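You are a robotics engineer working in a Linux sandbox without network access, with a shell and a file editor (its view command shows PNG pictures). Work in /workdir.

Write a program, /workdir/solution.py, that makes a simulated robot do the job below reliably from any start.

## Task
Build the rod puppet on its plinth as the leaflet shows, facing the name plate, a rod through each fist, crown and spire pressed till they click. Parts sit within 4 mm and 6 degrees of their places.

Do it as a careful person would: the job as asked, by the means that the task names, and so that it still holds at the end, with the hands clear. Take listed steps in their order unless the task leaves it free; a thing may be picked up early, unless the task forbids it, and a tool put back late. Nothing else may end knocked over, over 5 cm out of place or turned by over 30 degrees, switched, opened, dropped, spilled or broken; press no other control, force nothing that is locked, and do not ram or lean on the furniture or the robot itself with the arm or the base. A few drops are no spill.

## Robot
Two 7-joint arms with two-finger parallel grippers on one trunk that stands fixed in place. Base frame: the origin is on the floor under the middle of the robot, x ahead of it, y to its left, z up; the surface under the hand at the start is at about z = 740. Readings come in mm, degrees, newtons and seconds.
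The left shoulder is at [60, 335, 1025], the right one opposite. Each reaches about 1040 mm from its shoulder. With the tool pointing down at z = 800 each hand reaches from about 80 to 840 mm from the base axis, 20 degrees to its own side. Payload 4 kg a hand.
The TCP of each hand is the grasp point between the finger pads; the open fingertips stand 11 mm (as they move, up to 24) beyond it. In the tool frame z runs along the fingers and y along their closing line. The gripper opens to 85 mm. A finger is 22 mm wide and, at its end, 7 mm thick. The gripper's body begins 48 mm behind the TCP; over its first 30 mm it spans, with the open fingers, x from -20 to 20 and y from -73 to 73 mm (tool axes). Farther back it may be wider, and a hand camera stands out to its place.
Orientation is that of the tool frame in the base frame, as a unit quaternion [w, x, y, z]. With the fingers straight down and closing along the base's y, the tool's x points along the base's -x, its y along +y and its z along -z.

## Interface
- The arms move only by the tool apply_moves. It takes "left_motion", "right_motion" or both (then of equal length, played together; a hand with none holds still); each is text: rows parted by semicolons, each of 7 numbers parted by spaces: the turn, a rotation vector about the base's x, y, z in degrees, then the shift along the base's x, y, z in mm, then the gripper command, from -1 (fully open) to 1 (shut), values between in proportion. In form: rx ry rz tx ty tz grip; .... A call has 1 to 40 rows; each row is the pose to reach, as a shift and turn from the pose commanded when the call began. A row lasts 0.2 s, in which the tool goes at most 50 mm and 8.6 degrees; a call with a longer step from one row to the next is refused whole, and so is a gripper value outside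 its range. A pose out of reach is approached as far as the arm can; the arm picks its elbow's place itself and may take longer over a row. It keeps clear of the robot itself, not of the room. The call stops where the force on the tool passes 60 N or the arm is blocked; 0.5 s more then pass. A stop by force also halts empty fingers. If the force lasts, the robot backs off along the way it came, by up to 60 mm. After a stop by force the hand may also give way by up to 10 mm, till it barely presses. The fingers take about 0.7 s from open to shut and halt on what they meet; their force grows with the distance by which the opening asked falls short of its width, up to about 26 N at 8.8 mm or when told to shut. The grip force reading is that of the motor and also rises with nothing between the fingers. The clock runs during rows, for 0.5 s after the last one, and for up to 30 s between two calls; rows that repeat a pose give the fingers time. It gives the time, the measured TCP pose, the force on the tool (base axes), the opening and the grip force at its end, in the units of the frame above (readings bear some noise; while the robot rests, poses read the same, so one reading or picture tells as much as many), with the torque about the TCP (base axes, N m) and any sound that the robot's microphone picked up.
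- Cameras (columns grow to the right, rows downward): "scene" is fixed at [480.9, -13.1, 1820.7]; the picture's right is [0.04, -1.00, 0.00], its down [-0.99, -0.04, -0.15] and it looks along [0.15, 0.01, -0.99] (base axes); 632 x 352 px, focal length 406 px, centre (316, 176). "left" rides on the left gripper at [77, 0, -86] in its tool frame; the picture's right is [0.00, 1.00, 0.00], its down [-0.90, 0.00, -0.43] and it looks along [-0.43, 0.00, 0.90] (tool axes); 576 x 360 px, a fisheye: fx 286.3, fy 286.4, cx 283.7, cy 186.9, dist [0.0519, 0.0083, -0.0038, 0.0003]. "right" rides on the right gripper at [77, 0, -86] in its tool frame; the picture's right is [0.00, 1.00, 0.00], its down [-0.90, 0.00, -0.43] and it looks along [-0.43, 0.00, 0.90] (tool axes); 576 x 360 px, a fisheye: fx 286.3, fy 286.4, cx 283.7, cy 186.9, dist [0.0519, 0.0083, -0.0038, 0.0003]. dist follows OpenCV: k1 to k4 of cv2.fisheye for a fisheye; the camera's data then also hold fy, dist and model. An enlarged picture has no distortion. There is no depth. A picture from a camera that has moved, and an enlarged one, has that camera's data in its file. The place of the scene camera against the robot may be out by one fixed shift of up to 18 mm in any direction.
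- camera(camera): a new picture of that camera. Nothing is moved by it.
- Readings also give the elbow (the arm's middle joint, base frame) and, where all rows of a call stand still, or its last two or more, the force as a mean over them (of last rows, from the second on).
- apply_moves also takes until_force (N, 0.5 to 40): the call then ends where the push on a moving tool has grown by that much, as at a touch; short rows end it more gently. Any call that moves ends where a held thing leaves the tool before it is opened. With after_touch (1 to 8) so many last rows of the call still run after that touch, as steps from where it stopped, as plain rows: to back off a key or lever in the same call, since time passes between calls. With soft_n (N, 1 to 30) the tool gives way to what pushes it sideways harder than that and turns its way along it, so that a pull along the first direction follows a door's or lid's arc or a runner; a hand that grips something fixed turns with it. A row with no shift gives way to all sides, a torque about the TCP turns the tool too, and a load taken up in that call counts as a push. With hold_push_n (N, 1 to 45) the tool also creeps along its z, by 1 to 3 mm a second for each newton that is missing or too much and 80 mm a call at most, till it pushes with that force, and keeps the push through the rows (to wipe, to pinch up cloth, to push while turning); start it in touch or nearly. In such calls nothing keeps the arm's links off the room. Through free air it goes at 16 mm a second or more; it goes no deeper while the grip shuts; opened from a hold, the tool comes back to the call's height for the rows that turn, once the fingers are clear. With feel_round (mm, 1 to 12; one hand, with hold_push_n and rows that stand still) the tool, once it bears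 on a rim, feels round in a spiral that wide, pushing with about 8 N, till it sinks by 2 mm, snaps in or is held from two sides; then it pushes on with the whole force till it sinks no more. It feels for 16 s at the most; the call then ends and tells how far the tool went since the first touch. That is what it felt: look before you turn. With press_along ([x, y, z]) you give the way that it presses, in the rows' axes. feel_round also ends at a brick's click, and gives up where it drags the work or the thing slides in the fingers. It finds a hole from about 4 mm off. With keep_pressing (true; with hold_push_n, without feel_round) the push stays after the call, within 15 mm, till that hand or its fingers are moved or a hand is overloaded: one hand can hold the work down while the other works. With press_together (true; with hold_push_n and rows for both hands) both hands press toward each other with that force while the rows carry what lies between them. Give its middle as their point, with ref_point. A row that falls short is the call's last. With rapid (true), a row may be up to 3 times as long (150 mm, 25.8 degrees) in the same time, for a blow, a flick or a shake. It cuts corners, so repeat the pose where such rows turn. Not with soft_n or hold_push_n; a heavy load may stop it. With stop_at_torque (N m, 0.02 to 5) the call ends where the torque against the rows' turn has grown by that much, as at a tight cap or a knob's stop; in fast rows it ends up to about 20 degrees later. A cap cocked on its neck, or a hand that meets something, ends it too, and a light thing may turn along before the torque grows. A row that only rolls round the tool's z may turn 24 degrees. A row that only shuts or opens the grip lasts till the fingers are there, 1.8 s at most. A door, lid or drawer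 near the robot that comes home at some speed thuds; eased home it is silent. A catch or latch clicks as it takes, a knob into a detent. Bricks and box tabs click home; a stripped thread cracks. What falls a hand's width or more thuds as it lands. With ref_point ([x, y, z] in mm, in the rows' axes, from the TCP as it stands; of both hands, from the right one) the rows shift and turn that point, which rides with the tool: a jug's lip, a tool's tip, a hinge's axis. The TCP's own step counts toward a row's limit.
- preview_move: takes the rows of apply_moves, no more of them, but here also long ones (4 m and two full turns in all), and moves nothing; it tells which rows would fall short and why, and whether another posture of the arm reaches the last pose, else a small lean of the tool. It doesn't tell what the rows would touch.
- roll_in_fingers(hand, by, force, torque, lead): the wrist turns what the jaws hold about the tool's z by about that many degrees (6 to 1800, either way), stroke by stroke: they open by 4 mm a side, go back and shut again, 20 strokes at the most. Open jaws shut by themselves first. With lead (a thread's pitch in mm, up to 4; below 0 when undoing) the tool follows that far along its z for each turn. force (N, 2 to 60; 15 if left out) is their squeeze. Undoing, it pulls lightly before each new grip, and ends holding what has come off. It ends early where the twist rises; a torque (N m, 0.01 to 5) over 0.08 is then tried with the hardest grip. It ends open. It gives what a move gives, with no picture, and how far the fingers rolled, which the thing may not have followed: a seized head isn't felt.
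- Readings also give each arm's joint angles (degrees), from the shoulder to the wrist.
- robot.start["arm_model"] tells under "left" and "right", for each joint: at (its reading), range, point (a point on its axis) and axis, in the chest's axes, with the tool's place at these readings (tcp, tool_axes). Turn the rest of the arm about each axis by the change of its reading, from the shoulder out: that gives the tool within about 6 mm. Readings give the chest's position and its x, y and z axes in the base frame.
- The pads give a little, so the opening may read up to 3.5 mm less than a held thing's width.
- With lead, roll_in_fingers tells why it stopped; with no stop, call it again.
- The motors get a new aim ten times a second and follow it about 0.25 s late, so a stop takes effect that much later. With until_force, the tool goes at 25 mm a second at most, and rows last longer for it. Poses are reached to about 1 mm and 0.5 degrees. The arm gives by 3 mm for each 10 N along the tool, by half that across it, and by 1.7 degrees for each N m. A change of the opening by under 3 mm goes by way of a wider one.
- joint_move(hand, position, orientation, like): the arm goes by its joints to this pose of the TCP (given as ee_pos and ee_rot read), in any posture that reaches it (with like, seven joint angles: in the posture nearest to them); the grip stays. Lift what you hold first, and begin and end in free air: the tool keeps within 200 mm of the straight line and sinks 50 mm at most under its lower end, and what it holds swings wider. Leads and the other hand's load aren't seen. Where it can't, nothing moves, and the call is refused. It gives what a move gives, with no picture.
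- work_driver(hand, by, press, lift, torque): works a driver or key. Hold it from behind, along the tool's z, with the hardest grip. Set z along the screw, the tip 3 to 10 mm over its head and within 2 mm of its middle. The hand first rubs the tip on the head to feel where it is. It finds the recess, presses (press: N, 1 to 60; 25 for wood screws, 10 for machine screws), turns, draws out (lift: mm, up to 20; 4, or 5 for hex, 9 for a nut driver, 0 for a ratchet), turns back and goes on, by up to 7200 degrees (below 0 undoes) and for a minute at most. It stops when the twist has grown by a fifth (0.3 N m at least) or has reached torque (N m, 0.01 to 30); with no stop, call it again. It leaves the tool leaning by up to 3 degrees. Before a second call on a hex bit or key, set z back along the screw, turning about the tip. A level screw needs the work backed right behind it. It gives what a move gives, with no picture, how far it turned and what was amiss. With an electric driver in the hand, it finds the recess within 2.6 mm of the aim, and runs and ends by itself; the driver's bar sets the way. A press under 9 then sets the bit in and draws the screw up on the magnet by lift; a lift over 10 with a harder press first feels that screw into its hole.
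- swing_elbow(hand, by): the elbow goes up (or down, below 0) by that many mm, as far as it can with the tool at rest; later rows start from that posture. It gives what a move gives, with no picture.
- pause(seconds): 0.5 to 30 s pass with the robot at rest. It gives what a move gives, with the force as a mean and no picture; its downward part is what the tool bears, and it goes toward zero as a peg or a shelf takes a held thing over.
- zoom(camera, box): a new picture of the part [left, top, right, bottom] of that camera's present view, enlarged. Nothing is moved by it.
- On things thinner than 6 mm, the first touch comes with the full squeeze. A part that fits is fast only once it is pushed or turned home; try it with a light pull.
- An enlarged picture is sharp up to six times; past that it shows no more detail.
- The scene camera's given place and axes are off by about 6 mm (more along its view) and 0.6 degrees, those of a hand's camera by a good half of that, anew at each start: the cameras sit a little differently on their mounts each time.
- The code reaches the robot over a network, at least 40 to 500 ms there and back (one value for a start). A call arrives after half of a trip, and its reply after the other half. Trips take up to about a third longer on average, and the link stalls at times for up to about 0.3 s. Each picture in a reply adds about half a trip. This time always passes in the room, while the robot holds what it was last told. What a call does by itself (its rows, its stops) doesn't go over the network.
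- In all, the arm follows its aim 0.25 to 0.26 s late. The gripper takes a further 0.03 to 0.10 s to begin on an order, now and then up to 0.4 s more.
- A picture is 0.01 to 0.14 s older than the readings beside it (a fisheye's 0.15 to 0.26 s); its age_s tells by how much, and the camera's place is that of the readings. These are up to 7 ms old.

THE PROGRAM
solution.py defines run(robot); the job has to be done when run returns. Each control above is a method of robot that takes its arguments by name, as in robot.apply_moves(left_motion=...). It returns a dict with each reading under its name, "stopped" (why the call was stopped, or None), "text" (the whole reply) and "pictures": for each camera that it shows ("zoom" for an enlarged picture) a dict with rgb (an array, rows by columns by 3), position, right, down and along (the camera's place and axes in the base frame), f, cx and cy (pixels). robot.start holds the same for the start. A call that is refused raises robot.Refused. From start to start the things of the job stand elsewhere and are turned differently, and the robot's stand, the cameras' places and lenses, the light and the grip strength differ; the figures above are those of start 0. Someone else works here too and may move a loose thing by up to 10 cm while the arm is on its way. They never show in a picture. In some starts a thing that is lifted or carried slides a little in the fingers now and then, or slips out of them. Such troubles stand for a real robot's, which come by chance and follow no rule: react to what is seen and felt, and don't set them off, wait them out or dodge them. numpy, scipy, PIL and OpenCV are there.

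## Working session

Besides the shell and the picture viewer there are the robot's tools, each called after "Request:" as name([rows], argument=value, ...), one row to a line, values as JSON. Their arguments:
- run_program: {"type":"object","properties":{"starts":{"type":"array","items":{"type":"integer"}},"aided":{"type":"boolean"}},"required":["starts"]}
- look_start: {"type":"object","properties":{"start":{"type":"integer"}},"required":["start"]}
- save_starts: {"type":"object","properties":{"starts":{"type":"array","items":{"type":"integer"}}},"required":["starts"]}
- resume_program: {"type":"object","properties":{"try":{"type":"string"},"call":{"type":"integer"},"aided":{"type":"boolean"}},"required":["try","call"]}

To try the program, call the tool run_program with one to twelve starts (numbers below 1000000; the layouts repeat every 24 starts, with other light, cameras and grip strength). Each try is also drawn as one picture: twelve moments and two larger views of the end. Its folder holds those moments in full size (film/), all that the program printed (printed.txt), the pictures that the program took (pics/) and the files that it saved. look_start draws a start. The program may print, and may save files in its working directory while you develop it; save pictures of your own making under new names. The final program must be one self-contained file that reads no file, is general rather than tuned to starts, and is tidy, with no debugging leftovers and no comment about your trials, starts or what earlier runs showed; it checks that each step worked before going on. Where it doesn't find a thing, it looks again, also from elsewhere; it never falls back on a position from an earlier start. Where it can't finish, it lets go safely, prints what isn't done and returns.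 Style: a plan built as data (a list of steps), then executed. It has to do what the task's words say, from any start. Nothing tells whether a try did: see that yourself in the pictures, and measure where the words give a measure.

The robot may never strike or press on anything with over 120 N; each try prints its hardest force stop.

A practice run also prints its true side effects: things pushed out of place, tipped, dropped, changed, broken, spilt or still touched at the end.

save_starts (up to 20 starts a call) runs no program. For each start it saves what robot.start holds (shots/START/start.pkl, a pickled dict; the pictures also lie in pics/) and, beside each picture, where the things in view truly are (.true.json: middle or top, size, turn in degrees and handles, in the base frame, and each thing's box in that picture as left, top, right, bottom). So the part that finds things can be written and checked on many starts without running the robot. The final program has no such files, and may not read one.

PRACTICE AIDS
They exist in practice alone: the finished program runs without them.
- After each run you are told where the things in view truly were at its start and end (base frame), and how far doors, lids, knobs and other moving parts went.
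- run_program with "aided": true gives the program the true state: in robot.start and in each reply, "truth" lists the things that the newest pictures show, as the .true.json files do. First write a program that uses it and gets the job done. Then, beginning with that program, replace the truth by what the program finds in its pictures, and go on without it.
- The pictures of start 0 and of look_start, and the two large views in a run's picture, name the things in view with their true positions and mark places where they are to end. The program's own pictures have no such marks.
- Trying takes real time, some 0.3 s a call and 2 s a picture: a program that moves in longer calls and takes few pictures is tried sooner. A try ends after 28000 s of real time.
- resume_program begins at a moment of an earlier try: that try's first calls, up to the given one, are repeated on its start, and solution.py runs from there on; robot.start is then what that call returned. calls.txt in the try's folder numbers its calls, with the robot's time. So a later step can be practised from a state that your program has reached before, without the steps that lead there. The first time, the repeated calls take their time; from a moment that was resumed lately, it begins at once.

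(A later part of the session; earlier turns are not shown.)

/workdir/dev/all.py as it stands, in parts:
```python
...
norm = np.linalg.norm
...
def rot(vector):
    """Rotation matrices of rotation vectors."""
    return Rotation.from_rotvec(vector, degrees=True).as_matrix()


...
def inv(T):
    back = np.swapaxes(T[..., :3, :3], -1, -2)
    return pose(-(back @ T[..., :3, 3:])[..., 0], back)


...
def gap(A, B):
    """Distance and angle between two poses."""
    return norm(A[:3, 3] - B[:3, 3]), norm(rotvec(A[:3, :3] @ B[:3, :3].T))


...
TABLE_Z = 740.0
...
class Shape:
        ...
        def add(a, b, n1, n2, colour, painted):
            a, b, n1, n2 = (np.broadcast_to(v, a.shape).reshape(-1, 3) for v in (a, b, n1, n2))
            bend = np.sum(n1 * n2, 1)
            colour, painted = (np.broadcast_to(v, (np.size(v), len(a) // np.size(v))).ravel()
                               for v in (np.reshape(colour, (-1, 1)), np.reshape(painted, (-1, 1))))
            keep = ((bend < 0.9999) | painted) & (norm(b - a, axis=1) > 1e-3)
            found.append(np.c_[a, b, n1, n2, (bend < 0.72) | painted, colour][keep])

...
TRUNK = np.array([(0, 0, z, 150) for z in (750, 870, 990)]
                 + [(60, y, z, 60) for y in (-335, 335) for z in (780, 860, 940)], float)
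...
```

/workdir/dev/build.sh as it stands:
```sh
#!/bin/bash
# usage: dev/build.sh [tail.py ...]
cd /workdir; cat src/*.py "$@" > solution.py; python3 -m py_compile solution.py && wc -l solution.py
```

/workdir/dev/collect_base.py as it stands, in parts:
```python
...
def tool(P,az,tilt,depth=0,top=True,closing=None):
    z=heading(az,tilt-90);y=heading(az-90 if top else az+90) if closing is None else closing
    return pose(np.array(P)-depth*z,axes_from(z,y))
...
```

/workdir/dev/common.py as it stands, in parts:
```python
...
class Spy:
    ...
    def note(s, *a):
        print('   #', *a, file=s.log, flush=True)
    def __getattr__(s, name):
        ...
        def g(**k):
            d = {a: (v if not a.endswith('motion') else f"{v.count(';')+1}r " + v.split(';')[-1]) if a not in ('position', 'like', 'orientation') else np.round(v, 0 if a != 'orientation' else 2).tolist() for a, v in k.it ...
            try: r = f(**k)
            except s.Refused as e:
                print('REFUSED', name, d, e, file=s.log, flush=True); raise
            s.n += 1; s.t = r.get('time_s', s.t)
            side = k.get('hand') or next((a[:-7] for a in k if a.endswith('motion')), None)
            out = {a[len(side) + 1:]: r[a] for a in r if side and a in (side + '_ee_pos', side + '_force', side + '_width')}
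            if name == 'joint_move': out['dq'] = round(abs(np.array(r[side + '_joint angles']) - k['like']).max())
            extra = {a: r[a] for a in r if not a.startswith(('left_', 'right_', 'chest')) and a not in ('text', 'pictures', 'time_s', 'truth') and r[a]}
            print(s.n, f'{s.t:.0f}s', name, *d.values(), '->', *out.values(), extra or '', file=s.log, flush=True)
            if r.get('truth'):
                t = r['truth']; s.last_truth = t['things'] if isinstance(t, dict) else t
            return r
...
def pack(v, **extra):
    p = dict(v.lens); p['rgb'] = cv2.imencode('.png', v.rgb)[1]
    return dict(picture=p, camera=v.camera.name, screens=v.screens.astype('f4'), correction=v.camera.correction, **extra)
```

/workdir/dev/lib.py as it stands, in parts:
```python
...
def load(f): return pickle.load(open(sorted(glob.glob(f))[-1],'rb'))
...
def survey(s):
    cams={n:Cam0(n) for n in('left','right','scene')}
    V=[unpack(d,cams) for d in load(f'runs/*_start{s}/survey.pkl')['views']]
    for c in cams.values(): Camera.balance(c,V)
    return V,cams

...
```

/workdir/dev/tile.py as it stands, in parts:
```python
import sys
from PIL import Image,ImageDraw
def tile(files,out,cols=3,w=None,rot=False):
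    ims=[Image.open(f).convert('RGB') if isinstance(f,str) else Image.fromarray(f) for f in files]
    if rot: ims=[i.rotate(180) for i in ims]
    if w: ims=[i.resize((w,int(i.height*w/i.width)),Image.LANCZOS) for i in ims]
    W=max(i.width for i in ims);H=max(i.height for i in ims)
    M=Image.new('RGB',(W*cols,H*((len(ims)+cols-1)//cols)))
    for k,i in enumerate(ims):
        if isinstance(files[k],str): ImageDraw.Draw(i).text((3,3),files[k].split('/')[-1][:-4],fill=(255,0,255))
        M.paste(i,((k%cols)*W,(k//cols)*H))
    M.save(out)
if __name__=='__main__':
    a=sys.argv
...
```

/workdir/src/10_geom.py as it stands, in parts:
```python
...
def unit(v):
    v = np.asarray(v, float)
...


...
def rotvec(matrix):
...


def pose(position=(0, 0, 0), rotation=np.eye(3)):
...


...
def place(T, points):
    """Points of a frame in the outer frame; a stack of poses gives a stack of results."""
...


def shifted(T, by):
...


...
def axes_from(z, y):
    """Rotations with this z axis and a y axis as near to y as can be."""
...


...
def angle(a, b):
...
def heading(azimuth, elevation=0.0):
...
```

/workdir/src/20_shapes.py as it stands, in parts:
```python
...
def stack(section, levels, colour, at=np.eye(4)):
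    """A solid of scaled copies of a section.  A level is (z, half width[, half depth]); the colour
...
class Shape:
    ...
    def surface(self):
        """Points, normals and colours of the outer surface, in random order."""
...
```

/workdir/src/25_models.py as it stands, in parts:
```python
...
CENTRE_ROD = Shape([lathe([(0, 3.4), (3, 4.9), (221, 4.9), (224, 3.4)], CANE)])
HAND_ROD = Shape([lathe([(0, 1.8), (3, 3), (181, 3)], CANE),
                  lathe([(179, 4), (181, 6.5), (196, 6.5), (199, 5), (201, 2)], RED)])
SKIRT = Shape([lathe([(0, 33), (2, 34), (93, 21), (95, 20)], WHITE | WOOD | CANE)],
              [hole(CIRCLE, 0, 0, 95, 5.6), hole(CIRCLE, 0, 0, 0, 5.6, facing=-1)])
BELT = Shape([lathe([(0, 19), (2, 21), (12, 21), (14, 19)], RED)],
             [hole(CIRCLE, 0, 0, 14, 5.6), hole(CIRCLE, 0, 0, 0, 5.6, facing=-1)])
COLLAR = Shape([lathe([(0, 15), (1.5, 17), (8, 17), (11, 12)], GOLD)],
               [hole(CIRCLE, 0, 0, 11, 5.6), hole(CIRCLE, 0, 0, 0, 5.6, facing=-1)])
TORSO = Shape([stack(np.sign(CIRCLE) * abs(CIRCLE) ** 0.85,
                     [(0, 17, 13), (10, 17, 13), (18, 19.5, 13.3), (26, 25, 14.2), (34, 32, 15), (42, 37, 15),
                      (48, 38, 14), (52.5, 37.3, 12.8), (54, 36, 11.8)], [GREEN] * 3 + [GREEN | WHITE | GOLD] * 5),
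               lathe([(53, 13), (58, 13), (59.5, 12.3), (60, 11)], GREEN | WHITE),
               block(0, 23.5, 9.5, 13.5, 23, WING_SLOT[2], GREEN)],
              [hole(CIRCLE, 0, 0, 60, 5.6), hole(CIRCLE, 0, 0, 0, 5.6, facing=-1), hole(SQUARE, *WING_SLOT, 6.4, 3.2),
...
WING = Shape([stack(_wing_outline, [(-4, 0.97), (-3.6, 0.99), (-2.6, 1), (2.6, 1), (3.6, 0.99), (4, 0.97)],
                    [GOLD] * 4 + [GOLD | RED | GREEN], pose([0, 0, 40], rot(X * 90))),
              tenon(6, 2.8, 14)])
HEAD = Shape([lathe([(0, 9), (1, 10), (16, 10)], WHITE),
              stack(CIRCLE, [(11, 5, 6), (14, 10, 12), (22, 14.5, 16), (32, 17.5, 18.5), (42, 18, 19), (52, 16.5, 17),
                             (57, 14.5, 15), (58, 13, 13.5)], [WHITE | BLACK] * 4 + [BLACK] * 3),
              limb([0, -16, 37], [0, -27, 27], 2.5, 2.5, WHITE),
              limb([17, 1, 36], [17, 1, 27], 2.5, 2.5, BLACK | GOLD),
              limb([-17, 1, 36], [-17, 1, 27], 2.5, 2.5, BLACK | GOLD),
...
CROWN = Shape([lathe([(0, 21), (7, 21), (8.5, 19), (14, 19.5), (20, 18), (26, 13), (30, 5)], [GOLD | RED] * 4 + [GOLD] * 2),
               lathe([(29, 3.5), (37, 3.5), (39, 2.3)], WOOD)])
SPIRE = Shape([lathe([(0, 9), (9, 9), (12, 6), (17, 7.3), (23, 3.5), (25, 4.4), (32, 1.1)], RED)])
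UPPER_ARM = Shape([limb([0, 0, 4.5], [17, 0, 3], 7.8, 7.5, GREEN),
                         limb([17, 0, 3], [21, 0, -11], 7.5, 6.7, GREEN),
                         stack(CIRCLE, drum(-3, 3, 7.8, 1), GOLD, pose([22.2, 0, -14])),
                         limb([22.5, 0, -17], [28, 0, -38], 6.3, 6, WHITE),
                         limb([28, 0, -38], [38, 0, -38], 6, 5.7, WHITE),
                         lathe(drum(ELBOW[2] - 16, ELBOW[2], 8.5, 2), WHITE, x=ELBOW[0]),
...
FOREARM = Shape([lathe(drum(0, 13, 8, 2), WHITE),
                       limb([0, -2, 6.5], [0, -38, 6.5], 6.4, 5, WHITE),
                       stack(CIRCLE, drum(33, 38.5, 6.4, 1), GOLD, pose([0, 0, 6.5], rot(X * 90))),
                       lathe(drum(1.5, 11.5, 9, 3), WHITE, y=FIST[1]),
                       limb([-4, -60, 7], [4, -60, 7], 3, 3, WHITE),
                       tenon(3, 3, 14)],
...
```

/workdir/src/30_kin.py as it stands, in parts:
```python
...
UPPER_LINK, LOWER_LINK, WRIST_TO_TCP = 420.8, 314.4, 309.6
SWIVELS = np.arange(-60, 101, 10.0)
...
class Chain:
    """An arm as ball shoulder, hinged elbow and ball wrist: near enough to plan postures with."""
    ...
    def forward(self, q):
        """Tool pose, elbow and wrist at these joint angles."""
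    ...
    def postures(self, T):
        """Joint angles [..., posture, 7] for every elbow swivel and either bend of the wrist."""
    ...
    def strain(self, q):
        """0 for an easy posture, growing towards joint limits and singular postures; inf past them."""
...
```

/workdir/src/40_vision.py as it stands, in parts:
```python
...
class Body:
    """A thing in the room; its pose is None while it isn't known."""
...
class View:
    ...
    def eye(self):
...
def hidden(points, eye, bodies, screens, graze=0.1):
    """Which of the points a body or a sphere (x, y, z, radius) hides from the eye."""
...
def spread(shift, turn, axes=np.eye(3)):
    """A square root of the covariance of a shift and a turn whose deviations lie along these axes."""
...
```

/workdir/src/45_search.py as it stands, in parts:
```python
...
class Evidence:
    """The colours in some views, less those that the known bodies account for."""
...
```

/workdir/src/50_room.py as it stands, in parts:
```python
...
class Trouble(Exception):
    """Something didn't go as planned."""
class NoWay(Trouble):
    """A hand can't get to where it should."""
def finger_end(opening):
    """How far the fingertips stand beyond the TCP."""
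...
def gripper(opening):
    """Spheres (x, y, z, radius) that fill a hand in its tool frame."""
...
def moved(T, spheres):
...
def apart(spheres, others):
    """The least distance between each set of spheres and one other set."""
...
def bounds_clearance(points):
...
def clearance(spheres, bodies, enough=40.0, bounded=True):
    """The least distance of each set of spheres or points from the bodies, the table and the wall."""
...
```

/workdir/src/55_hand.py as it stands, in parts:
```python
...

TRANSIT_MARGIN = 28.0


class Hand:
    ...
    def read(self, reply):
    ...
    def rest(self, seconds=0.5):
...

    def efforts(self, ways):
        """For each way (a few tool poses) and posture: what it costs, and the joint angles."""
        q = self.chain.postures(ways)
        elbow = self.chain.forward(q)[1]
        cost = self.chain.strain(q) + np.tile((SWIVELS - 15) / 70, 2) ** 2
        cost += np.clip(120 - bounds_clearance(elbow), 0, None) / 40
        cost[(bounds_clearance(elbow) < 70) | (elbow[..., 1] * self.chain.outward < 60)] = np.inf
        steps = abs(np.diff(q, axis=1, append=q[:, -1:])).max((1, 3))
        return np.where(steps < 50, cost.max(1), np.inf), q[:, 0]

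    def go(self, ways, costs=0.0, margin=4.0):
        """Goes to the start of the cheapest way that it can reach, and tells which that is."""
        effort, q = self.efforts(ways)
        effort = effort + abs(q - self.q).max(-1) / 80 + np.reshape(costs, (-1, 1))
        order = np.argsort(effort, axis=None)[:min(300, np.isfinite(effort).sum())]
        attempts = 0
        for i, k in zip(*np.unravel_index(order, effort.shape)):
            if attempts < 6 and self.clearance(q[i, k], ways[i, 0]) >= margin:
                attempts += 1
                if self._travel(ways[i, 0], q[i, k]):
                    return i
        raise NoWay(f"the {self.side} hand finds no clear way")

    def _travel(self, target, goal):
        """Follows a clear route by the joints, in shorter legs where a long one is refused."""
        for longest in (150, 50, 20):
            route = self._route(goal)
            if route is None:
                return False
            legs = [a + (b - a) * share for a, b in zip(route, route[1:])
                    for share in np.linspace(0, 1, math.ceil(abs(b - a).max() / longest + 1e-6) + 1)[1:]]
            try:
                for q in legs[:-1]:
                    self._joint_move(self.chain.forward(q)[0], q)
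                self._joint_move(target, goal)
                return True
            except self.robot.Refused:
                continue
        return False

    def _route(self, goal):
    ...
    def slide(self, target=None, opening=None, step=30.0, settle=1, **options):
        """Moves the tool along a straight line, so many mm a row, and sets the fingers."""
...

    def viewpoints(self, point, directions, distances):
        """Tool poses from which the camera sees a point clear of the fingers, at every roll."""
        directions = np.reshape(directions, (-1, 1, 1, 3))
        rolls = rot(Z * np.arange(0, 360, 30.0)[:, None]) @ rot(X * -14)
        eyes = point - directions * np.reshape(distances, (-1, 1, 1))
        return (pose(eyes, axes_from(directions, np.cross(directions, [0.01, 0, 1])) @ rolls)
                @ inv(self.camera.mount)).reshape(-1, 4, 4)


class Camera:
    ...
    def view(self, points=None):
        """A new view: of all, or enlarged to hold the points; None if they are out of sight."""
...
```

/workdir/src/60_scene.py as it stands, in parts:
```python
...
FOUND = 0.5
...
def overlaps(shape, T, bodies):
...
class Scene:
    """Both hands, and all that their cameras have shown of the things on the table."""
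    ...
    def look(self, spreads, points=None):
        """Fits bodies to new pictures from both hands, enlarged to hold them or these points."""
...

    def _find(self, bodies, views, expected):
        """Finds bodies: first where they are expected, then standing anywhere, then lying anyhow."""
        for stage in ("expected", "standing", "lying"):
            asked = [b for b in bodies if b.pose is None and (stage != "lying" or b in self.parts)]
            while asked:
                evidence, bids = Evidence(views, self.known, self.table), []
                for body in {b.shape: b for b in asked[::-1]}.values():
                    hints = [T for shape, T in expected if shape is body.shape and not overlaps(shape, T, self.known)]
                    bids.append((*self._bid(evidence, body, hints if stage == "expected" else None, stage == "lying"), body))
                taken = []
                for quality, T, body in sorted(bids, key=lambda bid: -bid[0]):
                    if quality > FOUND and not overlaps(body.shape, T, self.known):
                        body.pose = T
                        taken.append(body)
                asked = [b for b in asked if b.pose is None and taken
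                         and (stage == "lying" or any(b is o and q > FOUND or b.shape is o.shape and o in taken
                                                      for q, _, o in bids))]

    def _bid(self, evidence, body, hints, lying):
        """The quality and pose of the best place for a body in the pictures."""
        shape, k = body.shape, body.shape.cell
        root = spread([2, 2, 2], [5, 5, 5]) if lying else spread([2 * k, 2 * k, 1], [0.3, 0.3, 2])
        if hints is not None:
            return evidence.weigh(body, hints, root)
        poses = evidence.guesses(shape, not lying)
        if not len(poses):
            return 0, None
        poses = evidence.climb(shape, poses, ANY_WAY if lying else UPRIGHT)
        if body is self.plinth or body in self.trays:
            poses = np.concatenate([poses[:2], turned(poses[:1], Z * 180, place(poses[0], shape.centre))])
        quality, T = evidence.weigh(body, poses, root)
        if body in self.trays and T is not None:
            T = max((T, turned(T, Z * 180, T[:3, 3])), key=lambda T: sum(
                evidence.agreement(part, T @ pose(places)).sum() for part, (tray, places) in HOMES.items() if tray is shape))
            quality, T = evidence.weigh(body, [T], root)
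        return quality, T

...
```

```bash
cd /workdir && python3 - <<'EOF'
p='/workdir/src/60_scene.py';s=open(p).read()
a=s.index('    def _find(');b=s.index('    def _bid(')
s=s[:a]+'''    def _find(self, bodies, views, expected):
        """Finds bodies: first where they are expected, then standing anywhere, then lying anyhow."""
        for stage in ("expected", "standing", "lying"):
            progress = True
            while progress:
                asked = {b.shape: b for b in bodies[::-1] if b.pose is None and (stage != "lying" or b in self.parts)}
                evidence, bids, progress = Evidence(views, self.known, self.table) if asked else None, [], False
                for shape, body in asked.items():
                    hints = [T for own, T in expected if own is shape and not overlaps(shape, T, self.known)]
                    bids.append((*self._bid(evidence, body, hints if stage == "expected" else None, stage == "lying"), body))
                for quality, T, body in sorted(bids, key=lambda bid: -bid[0]):
                    if quality > FOUND and not overlaps(body.shape, T, self.known):
                        body.pose, progress = T, True

'''+s[b:]
open(p,'w').write(s)
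EOF
cat > src/65_grasps.py <<'EOF'

# ------------------------------------------------------------------------------------------ grasps

FINGER_PLAY, BACK_OFF, LIFT = 10.0, 65.0, 65.0


def across(point, direction, cost=0.0):
    """A place to pinch a part along one direction."""
    return np.array(point, float), [direction], cost


def around(point, axis, cost=0.0):
    """A place to pinch a part along any direction square to an axis."""
    axis = unit(axis)
    return np.array(point, float), rot(np.outer(np.arange(0, 180, 30), axis)) @ (Z if axis[1] else Y), cost


PINCHES = {
    CENTRE_ROD: [across((0, 0, z), Y, cost) for z, cost in ((200, 0), (160, 0), (112, 0), (70, 1))],
    HAND_ROD: [across((0, 0, z), Y, cost) for z, cost in ((189, 0), (150, 1), (110, 1))],
    SKIRT: [across((0, 0, z), Y) for z in (80, 55, 30)],
    BELT: [across((0, 0, 7), Y), across((14, 0, 7), Z, 1)],
    COLLAR: [across((0, 0, 5), Y), across((9, 0, 5), Z, 2)],
    TORSO: [across((0, 0, 47), X, 0.5), around((0, 0, 6), Z, 0.5), across((0, 0, 45), Y), across((0, 29, 33), X, 1),
            across((22, 0, 44), Y, 1.5), across((-22, 0, 44), Y, 1.5)],
    WING: [across((0, 0, 67), X, 1.5), *(across((x, 0, z), Y) for x, z in ((0, 70), (25, 50), (-25, 50), (0, 45)))],
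    HEAD: [around((0, 0, 44), Z), around((0, 0, 6), Z, 1), around((0, 0, 62), Z, 2)],
    UPPER_ARM: [around((2, 0, 4.4), X), around((13, 0, 3.4), X), around((22.2, 0, -14), Z, 0.5),
                around((25.5, 0, -28), (-5.5, 0, 21), 0.5), around((44, 0, -38), Z, 0.5), across((44, 0, -38), Z, 1),
                across((0, 0, -9), Y, 2)],
    FOREARM: [around((0, -20, 6.5), Y), around((0, 0, 6.5), Z), around((0, -50, 6.5), Z, 0.5),
              across((0, -50, 6.5), Z, 1)],
    CROWN: [across((0, 0, 4), Y), across((0, 0, 15), Y, 0.5), across((0, 0, 34), Y, 3)],
    SPIRE: [across((0, 0, 5), Y), across((0, 0, 17), Y, 3)],
}


def backed(tools, distances):
    """For each tool pose, the poses so far back along the fingers."""
    return tools[..., None, :, :] @ pose(np.outer(distances, -Z))


def raised(tools, heights):
    return pose(np.outer(heights, Z)) @ tools[..., None, :, :]


def finger_room(ways, openings, bodies, bounded=True):
    """The least clearance of the gripper along each way, a row of tool poses."""
    openings, free = np.broadcast_to(np.rint(np.minimum(openings, 85)), len(ways)), np.full(len(ways), 10.0)
    for k in range(ways.shape[1]):
        for opening in np.unique(openings[free > 0]):
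            rows = np.flatnonzero((openings == opening) & (free > 0))
            free[rows] = np.minimum(free[rows], clearance(moved(ways[rows, k], gripper(opening)), bodies, 10.0, bounded))
    return free


@lru_cache(maxsize=None)
def grasps(shape):
    """Tool poses in a part's frame at which the pads meet it face to face, their openings and costs."""
    points, found = shape.surface[0][:4000], []
    for site, closings, cost in PINCHES[shape]:
        for closing in closings:
            frames = rot(np.outer(np.arange(0, 360, 15), closing)) @ axes_from(closing, X if closing[2] > 0.9 else Z)
            frames = frames[..., [1, 2, 0]]
            x, y, z = np.moveaxis((points - site) @ frames, -1, 0)
            for depth, side in ((5, 0), (11, 0), (19, 0), (6, 6), (6, -6)):
                under = (abs(x - side) < 11) & (z < depth) & (z > depth - 37)
                high, low = np.where(under, y, -99).max(1), np.where(under, y, 99).min(1)
                contacts = under & np.array([y > high[:, None] - 0.4, y < low[:, None] + 0.4])
                spots = np.array([np.sum(contacts * v, -1) / (contacts.sum(-1) + 1e-9) for v in (x, z)])
                off, (aside, ahead) = norm(spots[:, 0] - spots[:, 1], axis=0), spots.mean(1)
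                lever = np.hypot(x.mean(1) - aside, z.mean(1) - ahead)
                costs = cost + off / 3 + abs(aside - side) / 8 + np.clip(9 - depth + ahead, 0, None) / 4 + lever / 60
                for k in np.flatnonzero((off < 3) & (high - low > 4) & (high - low < 78)):
                    tcp = site + frames[k] @ [side, (high[k] + low[k]) / 2, depth - finger_end(high[k] - low[k])]
                    found += [(pose(tcp, frames[k] * flip), high[k] - low[k], costs[k]) for flip in ([1, 1, 1], [-1, -1, 1])]
    tools, widths, costs = map(np.array, zip(*found))
    own = [Body("", shape, np.eye(4))]
    clear = finger_room(backed(tools, [0, 10, 25]), widths + FINGER_PLAY, own, False) > 1.5
    return tools[clear], widths[clear], costs[clear]


def spins(shape):
    """The turns that leave a shape as it is."""
    return pose(rotation=rot(np.outer(np.arange(0, 360, 15 if shape.round else 360), Z)))


def way_costs(hand, ways, carrying, backing, widths, bodies):
    """What it costs a hand to follow each way.  The fingers are shut on the part while it makes the
    moves 'carrying' from the way's middle pose, and a little open while it makes those in 'backing'."""
    wrists = ways[..., :3, 3] - WRIST_TO_TCP * ways[..., :3, 2]
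    rows = np.flatnonzero(np.all((norm(wrists - hand.chain.shoulder, axis=-1) < UPPER_LINK + LOWER_LINK - 8)
                                 & (wrists[..., 2] > TABLE_Z + 60), 1))
    free = finger_room(raised(ways[rows, 1], carrying), widths[rows], bodies)
    rows, free = rows[free > 1], free[free > 1]
    free = np.minimum(free, finger_room(backed(ways[rows, 1], backing), widths[rows] + FINGER_PLAY, bodies))
    rows, free = rows[free > 1], free[free > 1]
    costs = np.full(len(ways), np.inf)
    for some in np.array_split(np.arange(len(rows)), len(rows) // 500 + 1):
        if len(some):
            costs[rows[some]] = hand.efforts(ways[rows[some]])[0].min(1) + 4 * np.clip(1 - free[some] / 6, 0, 1) ** 2
    return costs


def pick_ways(hand, part, tools, widths, bodies):
    """For each grasp and each of the part's spins: the way to pick the part up, and its cost."""
    at = (part.pose @ spins(part.shape) @ tools[:, None]).reshape(-1, 4, 4)
    ways = np.stack([backed(at, [BACK_OFF])[:, 0], at, shifted(at, LIFT * Z)], 1)
    costs = way_costs(hand, ways, [0, 8, 20, 40], [0, 8, 20, 40, BACK_OFF], np.repeat(widths, len(at) // len(tools)),
                      [b for b in bodies if b is not part])
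    return ways.reshape(len(tools), -1, 3, 4, 4), costs.reshape(len(tools), -1)


def place_ways(hand, shape, seat, rise, tools, widths, bodies):
    """For each grasp and each of the part's spins: the way to lower it onto its seat, and its cost."""
    at = (seat @ spins(shape) @ tools[:, None]).reshape(-1, 4, 4)
    ways = np.stack([shifted(at, rise * Z), at, backed(at, [BACK_OFF])[:, 0]], 1)
    costs = way_costs(hand, ways, np.linspace(-1, rise, int(rise / 15) + 2), [0, 8, 20, 40, BACK_OFF],
                      np.repeat(widths, len(at) // len(tools)), bodies)
    return ways.reshape(len(tools), -1, 3, 4, 4), costs.reshape(len(tools), -1)


def shortlist(tools, costs, most):
    """The cheapest grasps that differ clearly from each other."""
    order, best = np.argsort(costs)[:np.isfinite(costs).sum()], []
    while len(order) and len(best) < most:
        best.append(order[0])
        order = order[norm(tools[order, :3] / [0.45, 0.45, 0.45, 7] - tools[order[0], :3] / [0.45, 0.45, 0.45, 7],
                           axis=(1, 2)) > 1]
    return np.array(best, int)


def sharing_costs(tool, width, tools, widths):
    """What it costs to take a part by each of these grasps while another hand holds it."""
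    giver = np.vstack([moved(tool, gripper(round(width))),
                       moved(backed(tool, [0, 15]), gripper(round(min(85, width + FINGER_PLAY)))).reshape(-1, 4)])
    free = np.array([apart(moved(backed(T, [0, 15, 40]), gripper(round(min(85, w + FINGER_PLAY)))), giver).min()
                     if np.dot(T[:3, 2], tool[:3, 2]) < 0.35 else 0 for T, w in zip(tools, widths)])
    return np.where(free > 4, 3 * np.clip(1 - free / 20, 0, 1) ** 2 + tools[:, :3, 2] @ tool[:3, 2] + 1, np.inf)
EOF
cat > src/90_plan.py <<'EOF'

# -------------------------------------------------------------------------------------------- plan

@dataclass
class Step:
    """One part and its seat in the puppet's frame.  'through' names what it has to enter on its way
    down, each with the height above the seat at which they meet."""
    name: str
    shape: Shape
    position: tuple
    through: dict
    yaw: float = 0.0
    clicks: bool = False

    @property
    def seat(self):
        return pose(self.position, rot(Z * self.yaw))


PLAN = [
    Step("centre rod", CENTRE_ROD, (0, 0, -24), {"plinth": 24}),
    Step("skirt", SKIRT, (0, 0, 0), {"centre rod": 200}),
    Step("belt", BELT, (0, 0, 95), {"centre rod": 105}),
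    Step("torso", TORSO, (0, 0, 109), {"centre rod": 91}),
    Step("wing", WING, (0, 30, 150), {"torso": 14}),
    Step("collar", COLLAR, (0, 0, 169), {"centre rod": 31}),
    Step("left upper arm", UPPER_ARM, (28, 0, 163), {"torso": 14}),
    Step("right upper arm", UPPER_ARM, (-28, 0, 163), {"torso": 14}, yaw=180),
    Step("left forearm", FOREARM, (72, 0, 133), {"left upper arm": 14}),
    Step("right forearm", FOREARM, (-72, 0, 133), {"right upper arm": 14}),
    Step("left hand rod", HAND_ROD, (72, -50, -24), {"left forearm": 168.5, "plinth": 24}),
    Step("right hand rod", HAND_ROD, (-72, -50, -24), {"right forearm": 168.5, "plinth": 24}),
    Step("head", HEAD, (0, 0, 180), {"centre rod": 20}),
    Step("crown", CROWN, (0, 0, 238), {"head": 8}, clicks=True),
    Step("spire", SPIRE, (0, 0, 268), {"crown": 9}, clicks=True),
]
EOF
cat > dev/t11.py <<'EOF'
from lib import *
for st in PLAN[:1]+PLAN[1:7]+PLAN[8:9]+PLAN[10:11]+PLAN[12:]:
    t=time.time();T,w,c=grasps(st.shape);k=np.argsort(c)[0]
    print(st.name,len(T),np.percentile(w,[0,50,100]),np.percentile(c,[0,50,100]),round(time.time()-t,1),T[k,:3,3],T[k,:3,2],np.linalg.det(T[k]).round(2))
EOF
python3 dev/t11.py
```

```text
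centre rod 650 [9.79 9.79 9.8 ] [0.28 2.11 4.19] 0.8 [  6.5    0.   123.26] [-0.5   0.   -0.87] 1.0
skirt 532 [46.84 55.75 67.93] [0.76 2.54 4.28] 2.2 [ 0.   -0.02 23.49] [-0.  0.  1.] 1.0
belt 480 [14. 28. 42.] [0.42 1.66 2.89] 0.5 [11.46 -0.    3.93] [-0.97  0.    0.26] 1.0
torso 1184 [19.   49.54 75.91] [0.99 2.77 5.76] 1.8 [ 0.03  2.15 43.27] [ 0.    0.5  -0.87] 1.0
wing 896 [ 8.    8.   77.88] [0.24 0.83 5.87] 0.7 [-4.83  0.   43.71] [0.97 0.   0.26] 1.0
collar 480 [11.   22.5  33.99] [0.12 1.87 4.41] 0.2 [-12.88  -0.     5.  ] [1. 0. 0.] 1.0
left upper arm 1662 [ 6.   15.59 26.2 ] [0.43 1.86 6.22] 1.5 [-10.56   3.36  -0.9 ] [ 0.97 -0.26  0.  ] 1.0
left forearm 2056 [10.   16.   70.97] [0.28 1.8  4.88] 1.1 [  0.69 -27.49   9.07] [0.26 0.   0.97] 1.0
left hand rod 520 [ 5.99  6.   13.  ] [1.15 2.26 4.  ] 0.5 [  9.19   0.   119.19] [-0.71  0.   -0.71] 1.0
head 3294 [19.98 34.8  46.35] [0.33 3.44 6.77] 1.9 [-0.01  0.   39.72] [-0. -0.  1.] 1.0
crown 716 [13.36 41.98 41.99] [0.27 1.96 7.54] 0.5 [ 1.   -0.    0.27] [-0.26  0.    0.97] 1.0
spire 476 [14.53 18.   18.  ] [0.21 1.84 6.85] 0.3 [-1.29  0.    0.17] [0.26 0.   0.97] 1.0
```

```bash
cd /workdir && python3 - <<'EOF'
p='/workdir/src/55_hand.py';s=open(p).read()
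a=s.index('    def efforts(');b=s.index('    def _travel(')
s=s[:a]+'''    def efforts(self, ways):
        """For each way (a few tool poses) and posture: what it costs, and the joint angles along it."""
        q = self.chain.postures(ways)
        elbow = self.chain.forward(q)[1]
        cost = self.chain.strain(q) + np.tile((SWIVELS - 15) / 70, 2) ** 2
        cost += np.clip(120 - bounds_clearance(elbow), 0, None) / 40
        cost[(bounds_clearance(elbow) < 70) | (elbow[..., 1] * self.chain.outward < 60) | (elbow[..., 2] < 960)] = np.inf
        steps = abs(np.diff(q, axis=1, append=q[:, -1:])).max((1, 3))
        return np.where(steps < 50, cost.max(1), np.inf), np.swapaxes(q, 1, 2)

    def choices(self, ways, costs, margin, avoid=None):
        """The ways whose start is clear by the margin and whose arm is clear all along, the cheapest
        first: their number, and the joint angles and spheres along them."""
        costs = np.broadcast_to(costs, len(ways))
        rows = np.argsort(costs)[:min(1500, np.isfinite(costs).sum())]
        if not len(rows):
            return
        effort, q = self.efforts(ways[rows])
        effort = effort + abs(q[:, :, 0] - self.q).max(-1) / 70 + costs[rows, None]
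        order = np.argsort(effort, axis=None)[:min(1500, np.isfinite(effort).sum())]
        blocked = set()
        for i, k in zip(*np.unravel_index(order, effort.shape)):
            if i not in blocked:
                spheres = self.spheres(q[i, k], ways[rows[i]])
                if (clearance(spheres[0, LINKS:], self.obstacles) < margin
                        or avoid is not None and apart(spheres[:, LINKS:], avoid).min() < 0):
                    blocked.add(i)
                elif (clearance(spheres[:, :LINKS], self.obstacles).min() > 15 and apart(spheres[:, 6:], TRUNK).min() > 5
                      and (avoid is None or apart(spheres[:, :LINKS], avoid).min() > 0)):
                    yield rows[i], q[i, k], spheres

    def go(self, ways, costs=0.0, margin=4.0, avoid=None):
        """Goes to the start of the cheapest way that it can reach, and tells which that is."""
        other = self.other.spheres() + [0, 0, 0, margin]
        choices = self.choices(ways, costs, margin, other if avoid is None else np.vstack([other, avoid]))
        for i, q, _ in itertools.islice(choices, 6):
            if max(gap(ways[i, 0], self.tool)) < 1.5 or self._travel(ways[i, 0], q[0]):
                return i
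        raise NoWay(f"the {self.side} hand finds no clear way")

'''+s[b:]
s=s.replace('TRANSIT_MARGIN = 28.0','TRANSIT_MARGIN = 28.0\nLINKS = 12')
s=s.replace('''    def viewpoints(''','''    def carry(self, target, **options):
        """Moves the load along a straight line to this pose."""
        wanted = target @ inv(self.hold)
        return self.slide(pose(wanted[:3, 3] + self.aim[:3, 3] - self.tool[:3, 3],
                               wanted[:3, :3] @ self.tool[:3, :3].T @ self.aim[:3, :3]), **options)

    def viewpoints(''')
open(p,'w').write(s)
EOF
cat > src/95_work.py <<'EOF'

# -------------------------------------------------------------------------------------------- work

HOVER, HANDOVER_COST, SEEN_WELL = 25.0, 6.0, 0.6
SIGHTLINES = heading(np.arange(-120, 121, 20)[:, None], [-15, -30, -45, -60]).reshape(-1, 3)


def in_hand(hand, scale=1.0):
    """How far a load may sit otherwise in the fingers than it is thought to."""
    return scale * spread([2, 0.6, 2], [2, 4, 2], hand.tool[:3, :3])


class Builder:
    """Carries out the steps of the plan."""

    def __init__(self, robot):
        self.scene = Scene(robot, [Body(step.name, step.shape) for step in PLAN])
        self.hands = self.scene.hands
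        self.bodies = {body.name: body for body in self.scene.things}

    def seat(self, step):
        return self.scene.plinth.pose @ step.seat

    def placings(self, step, hand, tools, widths):
        part = self.bodies[step.name]
        return place_ways(hand, step.shape, self.seat(step), max(step.through.values()) + HOVER, tools, widths,
                          [b for b in self.scene.known if b is not part])

    def takings(self, step, hand, most=60):
        """The best grasps with which a hand could fit a part: tool poses, openings and costs."""
        tools, widths, costs = grasps(step.shape)
        costs = costs + self.placings(step, hand, tools, widths)[1].min(1)
        turns = spins(step.shape)[::3]
        best = np.repeat(shortlist(tools, costs, most // min(len(turns), 4)), len(turns))
        return np.tile(turns, (len(best) // len(turns), 1, 1)) @ tools[best], widths[best], costs[best]

    def pickings(self, step):
        """The hand and the part with which a step goes best; the ways to pick it, their openings and costs."""
        tools, widths, own = grasps(step.shape)
        offers = []
        for part, hand in itertools.product(self.scene.parts, self.hands):
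            if part.shape is step.shape and part.pose is not None and part not in self.scene.built:
                ways, costs = pick_ways(hand, part, tools, widths, self.scene.known)
                rows = np.flatnonzero(np.isfinite(costs.min(1)))
                if len(rows):
                    onward = self.placings(step, hand, tools[rows], widths[rows])[1].min(1)
                    offers.append((hand, part, rows, ways[rows], costs[rows] + own[rows, None], onward))
        direct = min([np.min(costs.min(1) + onward) for *_, costs, onward in offers], default=0)
        takings = {}
        for hand, _, rows, _, costs, onward in offers:
            if costs.min() + HANDOVER_COST + 3 < direct:
                if hand not in takings:
                    takings[hand] = self.takings(step, hand.other)
                for i in shortlist(tools[rows], costs.min(1), 25):
                    shared = sharing_costs(tools[rows[i]], widths[rows[i]], *takings[hand][:2]) + takings[hand][2]
                    onward[i] = min(onward[i], HANDOVER_COST + shared.min(initial=np.inf))
        offers = [(hand, part, ways.reshape(-1, 3, 4, 4), np.repeat(widths[rows], ways.shape[1]),
                   (costs + onward[:, None]).ravel()) for hand, part, rows, ways, costs, onward in offers]
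        if not any(np.isfinite(offer[-1]).any() for offer in offers):
            raise NoWay(f"no hand can pick up the {step.name} and fit it")
        return min(offers, key=lambda offer: offer[-1].min())

    def make_room(self, hand, ways, costs, sights):
        """Puts the other hand clear of the best of these ways, where its camera has a good view of
        some bodies, each given with a point of it that matters."""
        choice = next(hand.choices(ways, costs, 2.0), None)
        if choice is None:
            raise NoWay(f"the {hand.side} hand finds no clear way")
        best, _, spheres = choice
        other, focus = hand.other, np.mean([point for _, point in sights], 0)
        busy = spheres.reshape(-1, 4) + [0, 0, 0, 45]
        own_line = unit(focus - (ways[best, 0] @ hand.camera.mount)[:3, 3])
        solids = [b for b in self.scene.known if b is not hand.load and all(b is not seen for seen, _ in sights)]

        def blindness(eye):
            cost = 3 * abs(own_line @ unit(focus - eye)) + abs(angle(eye - focus, Z) - 60) / 25 + norm(focus - eye) / 250
            for body, point in sights:
                points, normals = place(body.pose, body.shape.surface[0][:1500]), body.shape.surface[1][:1500]
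                near = np.argsort(norm(points - point, axis=1))[:300:5]
                normals = normals[near] @ body.pose[:3, :3].T
                facing = np.sum(normals * unit(eye - points[near]), 1) > 0.2
                cost += 6 * np.mean(np.r_[hidden((points[near] + 3 * normals)[facing], eye, solids, spheres[0]), 1])
            return cost

        poses = other.viewpoints(focus, SIGHTLINES, [330, 430])
        eyes = (poses @ other.camera.mount)[::12, :3, 3]
        costs = np.repeat([blindness(eye) for eye in eyes], 12)
        if (angle(focus - other.camera.pose[:3, 3], other.camera.pose[:3, :3] @ rot(X * 14) @ Z) < 17
                and apart(other.spheres(), busy) > 0):
            poses = np.concatenate([poses, other.tool[None]])
            costs = np.r_[costs, blindness(other.camera.pose[:3, 3]) - 1.5]
        other.slide(opening=85) if other.opening < 85 else None
        other.go(poses[:, None], costs, 15, busy)

    def pick(self, step):
        """Picks up a part for the step."""
        hand, found, ways, widths, costs = self.pickings(step)
        part = self.bodies[step.name]
        part.pose, found.pose = found.pose, part.pose
        if hand.opening < 85:
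            hand.slide(opening=85)
        self.make_room(hand, ways, costs, [(part, part.centre)])
        best = hand.go(ways, costs)
        grasp, width = inv(part.pose) @ ways[best, 1], widths[best]
        if self.scene.look({part: spread([2.5, 2.5, 1.5], [2, 2, 3])})[part].match < SEEN_WELL:
            part.pose = None
            raise Trouble(f"the {step.name} isn't where it was")
        tool = part.pose @ grasp
        way = backed(tool, [40, 20, 8, 0])
        if finger_room(way[None], width + FINGER_PLAY, [b for b in self.scene.known if b is not part])[0] < 0:
            raise Trouble(f"the fingers have no room at the {step.name}")
        hand.slide(way[0], width + FINGER_PLAY, step=12, settle=3)
        if hand.slide(tool, step=4, until_force=6)["stopped"] and gap(hand.tool, tool)[0] > 3:
            hand.slide(way[0])
            raise Trouble(f"the fingers met something on their way to the {step.name}")
        hand.slide(opening=0)
        if not -5 < hand.width - width < 3:
            hand.slide(opening=width + FINGER_PLAY)
            hand.slide(way[0])
            raise Trouble(f"the fingers didn't close on the {step.name}")
        hand.load, hand.hold = part, inv(hand.tool) @ part.pose
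        hand.slide(shifted(hand.aim, LIFT * Z), step=6)
        return hand
EOF
cat > dev/fake.py <<'EOF'
# kinematic stand-in for the robot, to try planning offline
from lib import *
class Fake:
    class Refused(Exception): pass
    def __init__(s,n):
        s.start=load(f'shots/{n}/start.pkl');s.r=dict(s.start);s.ch={k:Chain(s.start['arm_model'][k],np.array(s.start['chest position'])) for k in('left','right')};s.r['truth']=[1];s.r['time_s']=0;s.moves=0;s.grip=None
    def set(s,side,T,q):
        x,y,z,w=Rotation.from_matrix(T[:3,:3]).as_quat();s.r={**s.r,side+'_ee_pos':T[:3,3].round(1).tolist(),side+'_ee_rot':[w,x,y,z],side+'_joint angles':list(q)}
    def joint_move(s,hand,position,orientation,like):
        w,x,y,z=orientation;s.r['time_s']+=1+abs(np.array(like)-s.r[hand+'_joint angles']).max()/18;s.moves+=1
        s.set(hand,pose(position,Rotation.from_quat([x,y,z,w]).as_matrix()),like);return s.r
    def pause(s,seconds):return s.r
    def camera(s,camera):return s.r
    def zoom(s,camera,box):return {**s.r,'pictures':{'zoom':s.start['pictures'][camera]}}
    def apply_moves(s,**k):
        side=next(a[:-7] for a in k if a.endswith('motion'));rows=k[side+'_motion'].split(';');r=np.array(rows[-1].split(),float)
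        w,x,y,z=s.r[side+'_ee_rot'];T=pose(np.array(s.r[side+'_ee_pos'])+r[3:6],rot(r[:3])@Rotation.from_quat([x,y,z,w]).as_matrix())
        Q=s.ch[side].postures(T);q=Q[norm(Q-s.r[side+'_joint angles'],axis=1).argmin()];s.set(side,T,q);s.r['time_s']+=.2*len(rows)+.5
        o=42.5*(1-r[6]);s.r[side+'_width']=o if o>0 else (s.r[side+'_width'] if s.shut(side) else s.r[side+'_width']-FINGER_PLAY);s.r[side+'_shut']=o==0
        return s.r
    def shut(s,side): return s.r.get(side+'_shut')
EOF
cat > dev/show_parts.py <<'EOF'

def run(robot):
    robot = Spy(robot); B = Builder(robot); S = B.scene; out = []
    S.survey()
    robot.note('found', [b.name for b in S.things if b.pose is None])
    pickle.dump(dict(poses={b.name: b.pose for b in S.things}, cams={h.side: h.camera.correction for h in S.hands}), open('scene.pkl', 'wb'))
    B.placings = lambda step, hand, tools, widths: (None, np.zeros((len(tools), 1)))
    x = robot.start['left_ee_pos'][0]
    for step in PLAN:
        if step.name not in WANTED[int(os.getcwd().split('start')[-1])]: continue
        robot.note(step.name)
        try:
            hand = B.pick(step)
        except Trouble as e:
            robot.note('TROUBLE', e); continue
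        part = hand.load; other = hand.other; lifted = hand.aim; o = hand.chain.outward
        spot = np.array([520, 40 * o, 1080.])
        try:
            turns = Rotation.random(1500, np.random.default_rng(1)).as_matrix()
            for eye_dir in (heading(-60 * other.chain.outward, -10),):
                other.go(other.viewpoints(spot, [eye_dir], [230])[:, None], margin=10)
                eye = other.camera.pose[:3, 3]
                for want in (heading(-90, 5), heading(0, 5), heading(90, 10), heading(-50, -50), heading(130, -60), heading(40, 55), heading(180, -10)):
                    P = pose(spot - turns @ part.shape.centre, turns); tools = P @ inv(hand.hold)
                    off = angle(turns @ want, eye - spot); front = tools[:, :3, 2] @ unit(eye - spot)
                    costs = np.where((off < 25) & (front > -0.5), off / 8 - front, np.inf)
                    try: hand.go(tools[:, None], costs, margin=10)
                    except NoWay: continue
                    hand.rest(1.0)
                    pts = place(part.pose, part.shape.cloud); pts = np.vstack([pts - 5, pts + 5])
                    for h in (other, hand):
                        v = h.camera.view(pts)
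                        if v: out.append(pack(v, name=step.name, tool=hand.tool, hold=hand.hold, own=h is hand, width=hand.width))
            hand.go(lifted[None, None])
        except Trouble as e:
            robot.note('TROUBLE', e); break
        hand.slide(shifted(lifted, -(LIFT - 3) * Z), step=4, until_force=6)
        hand.slide(shifted(hand.aim, -4 * Z), step=1, until_force=3)
        hand.slide(opening=hand.width + FINGER_PLAY); hand.load = None
        hand.slide(backed(hand.aim, [BACK_OFF])[0], step=15)
        pickle.dump(out, open('shown.pkl', 'wb'))
    pickle.dump(out, open('shown.pkl', 'wb'))
    print('cpu', round(time.process_time()), 'sim', robot.t)
WANTED = {9: ['head', 'crown', 'spire', 'collar', 'belt'], 19: ['torso', 'skirt', 'wing', 'left forearm', 'left upper arm', 'left hand rod', 'centre rod']}
EOF
sed -i '1i import os\nos.environ["OMP_NUM_THREADS"] = os.environ["OPENBLAS_NUM_THREADS"] = "1"' /dev/null; dev/build.sh dev/common.py dev/show_parts.py; env | grep -i thread; python3 -c "import threadpoolctl" 
```

```text
1761 solution.pysed: couldn't edit /dev/null: not a regular file
Traceback (most recent call last):
  File "<string>", line 1, in <module>
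    import threadpoolctl
ModuleNotFoundError: No module named 'threadpoolctl'
```

Request:
run_program(starts=[9,19])

```text
start 9: the program ran to its end; ended at 175 s after 80 calls; force stops 0; side effects: pup belt is still touched; picture: runs/012_start9/film.png
truly, at the start (base frame, mm): puppet plinth middle [710.0, -63.0, 755.0], turned -100.0 degrees; centre rod middle [819.0, 116.0, 872.0], turned -103.0 degrees; carved skirt middle [608.0, 113.0, 787.0], turned -87.0 degrees; carved belt middle [514.0, -41.0, 747.0], turned -121.0 degrees; painted torso middle [785.0, 273.0, 790.0], turned -103.0 degrees; gilt back wing middle [853.0, 262.0, 799.0], turned -103.0 degrees; gilt collar middle [578.0, 297.0, 746.0], turned 46.0 degrees; white-faced head middle [746.0, 175.0, 793.0], turned -103.0 degrees; upper arm middle [760.0, -448.0, 795.0], turned -111.0 degrees; forearm middle [743.0, -286.0, 776.0], turned -111.0 degrees; hand rod middle [828.0, -319.0, 860.0], turned -111.0 degrees; upper arm middle [685.0, -419.0, 795.0], turned -111.0 degrees; forearm middle [721.0, -342.0, 776.0], turned -111.0 degrees; hand rod middle [805.0, -379.0, 860.0], turned -111.0 degrees; gilt crown middle [483.0, -125.0, 760.0], turned 54.0 degrees; crown spire middle [547.0, -341.0, 756.0], turned 126.0 degrees
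truly, at the end (base frame, mm): puppet plinth middle [710.0, -63.0, 755.0], turned -100.0 degrees; centre rod middle [819.0, 116.0, 872.0], turned -103.0 degrees; carved skirt middle [608.0, 113.0, 787.0], turned -87.0 degrees; carved belt middle [516.0, -46.0, 812.0], turned -120.0 degrees; painted torso middle [785.0, 273.0, 790.0], turned -103.0 degrees; gilt back wing middle [853.0, 262.0, 799.0], turned -103.0 degrees; gilt collar middle [578.0, 297.0, 746.0], turned 46.0 degrees; white-faced head middle [746.0, 175.0, 793.0], turned -103.0 degrees; upper arm middle [760.0, -448.0, 795.0], turned -111.0 degrees; forearm middle [743.0, -286.0, 776.0], turned -111.0 degrees; hand rod middle [828.0, -319.0, 860.0], turned -111.0 degrees; upper arm middle [685.0, -419.0, 795.0], turned -111.0 degrees; forearm middle [721.0, -342.0, 776.0], turned -111.0 degrees; hand rod middle [805.0, -379.0, 860.0], turned -111.0 degrees; gilt crown middle [483.0, -125.0, 760.0], turned 54.0 degrees; crown spire middle [547.0, -341.0, 756.0], turned 126.0 degrees
cpu 75 sim 175.4

start 19: the program crashed; ended at 206 s after 84 calls; force stops 0; side effects: pup rod is still touched; picture: runs/012_start19/film.png
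truly, at the start (base frame, mm): puppet plinth middle [702.0, -53.0, 755.0], turned -99.0 degrees; centre rod middle [845.0, 162.0, 872.0], turned -91.0 degrees; carved skirt middle [633.0, 137.0, 787.0], turned 9.0 degrees; carved belt middle [541.0, 40.0, 747.0], turned 7.0 degrees; painted torso middle [778.0, 308.0, 790.0], turned -91.0 degrees; gilt back wing middle [847.0, 312.0, 799.0], turned -91.0 degrees; gilt collar middle [563.0, 250.0, 746.0], turned 111.0 degrees; white-faced head middle [761.0, 204.0, 793.0], turned -91.0 degrees; upper arm middle [685.0, -370.0, 768.0], turned -78.0 degrees; forearm middle [641.0, -209.0, 776.0], turned -102.0 degrees; hand rod middle [730.0, -227.0, 860.0], turned -102.0 degrees; upper arm middle [594.0, -335.0, 768.0], turned -132.0 degrees; forearm middle [629.0, -268.0, 776.0], turned -102.0 degrees; hand rod middle [717.0, -291.0, 860.0], turned -102.0 degrees; gilt crown middle [521.0, -113.0, 760.0], turned -65.0 degrees; crown spire middle [494.0, -226.0, 756.0], turned -171.0 degrees
truly, at the end (base frame, mm): puppet plinth middle [702.0, -53.0, 755.0], turned -99.0 degrees; centre rod middle [521.0, 40.0, 1078.0], turned -35.0 degrees; carved skirt middle [633.0, 137.0, 787.0], turned 9.0 degrees; carved belt middle [541.0, 40.0, 747.0], turned 7.0 degrees; painted torso middle [778.0, 308.0, 790.0], turned -91.0 degrees; gilt back wing middle [847.0, 312.0, 799.0], turned -91.0 degrees; gilt collar middle [563.0, 250.0, 746.0], turned 111.0 degrees; white-faced head middle [761.0, 204.0, 793.0], turned -91.0 degrees; upper arm middle [685.0, -370.0, 768.0], turned -78.0 degrees; forearm middle [641.0, -209.0, 776.0], turned -102.0 degrees; hand rod middle [730.0, -227.0, 860.0], turned -102.0 degrees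; upper arm middle [594.0, -335.0, 768.0], turned -132.0 degrees; forearm middle [629.0, -268.0, 776.0], turned -102.0 degrees; hand rod middle [717.0, -291.0, 860.0], turned -102.0 degrees; gilt crown middle [521.0, -113.0, 760.0], turned -65.0 degrees; crown spire middle [494.0, -226.0, 756.0], turned -171.0 degrees
Traceback (most recent call last):
  File "solution.py", line 1750, in run
    if v: out.append(pack(v, name=step.name, tool=hand.tool, hold=hand.hold, own=h is hand, width=hand.width))
                     ~~~~^^^^^^^^^^^^^^^^^^^^^^^^^^^^^^^^^^^^^^^^^^^^^^^^^^^^^^^^^^^^^^^^^^^^^^^^^^^^^^^^^^^^
  File "solution.py", line 1717, in pack
    return dict(picture=p, camera=v.camera.name, screens=v.screens.astype('f4'), correction=v.camera.correction, **extra)
                                  ^^^^^^^^^^^^^
AttributeError: 'Camera' object has no attribute 'name'
```

```bash
cd /workdir && cat >> dev/common.py <<'EOF'

class Looks:
    """records every Scene.look"""
    def __init__(s, robot):
        s.n = 0; plain = Scene.look; os.makedirs('looks', exist_ok=True)
        def look(scene, spreads, points=None):
            global fit
            real = fit; rec = {}
            def spy(sp, views, others=()):
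                rec.update(views=[pack(v) for v in views], before={b.name: b.pose for b in others}, spreads={b.name: r for b, r in sp.items()}, tools={h.side: h.tool for h in scene.hands})
                return real(sp, views, others)
            fit = spy
            try: out = plain(scene, spreads, points)
            finally: fit = real
            rec.update(after={b.name: b.pose for b in spreads}, truth=getattr(robot, 'last_truth', None)); s.n += 1
            pickle.dump(rec, open(f'looks/{s.n:03}.pkl', 'wb'))
            robot.note(f'look {s.n}:', *[f"{b.name} m={f.match:.2f} L={f.length:.0f} d={np.round(b.centre - place(rec['before'][b.name], b.shape.centre), 1)} r={np.round(rotvec(b.pose[:3, :3] @ rec['before'][b.name][:3, :3].T), 1)};" for b, f in out.items()])
            return out
        Scene.look = look
EOF
sed -i "s/ and a not in ('text', 'pictures', 'time_s', 'truth') and r\[a\]/ and 'joints allow' not in a and a not in ('text', 'pictures', 'time_s', 'truth') and r[a]/" dev/common.py
python3 - <<'EOF'
p='/workdir/dev/show_parts.py';s=open(p).read()
s=s.replace("B = Builder(robot);","Looks(robot); B = Builder(robot);")
s=s.replace("for eye_dir in (heading(-60 * other.chain.outward, -10),):","for eye_dir in (heading(np.array([-90, -70, -50]) * other.chain.outward, np.array([[-10], [-30], [-50]])),):").replace("[eye_dir], [230]","eye_dir, [220]")
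s=s.replace("spot = np.array([520, 40 * o, 1080.])","spot = np.array([560, 0, 1060.])")
open(p,'w').write(s)
EOF
dev/build.sh dev/common.py dev/show_parts.py
```

```text
1780 solution.py
```

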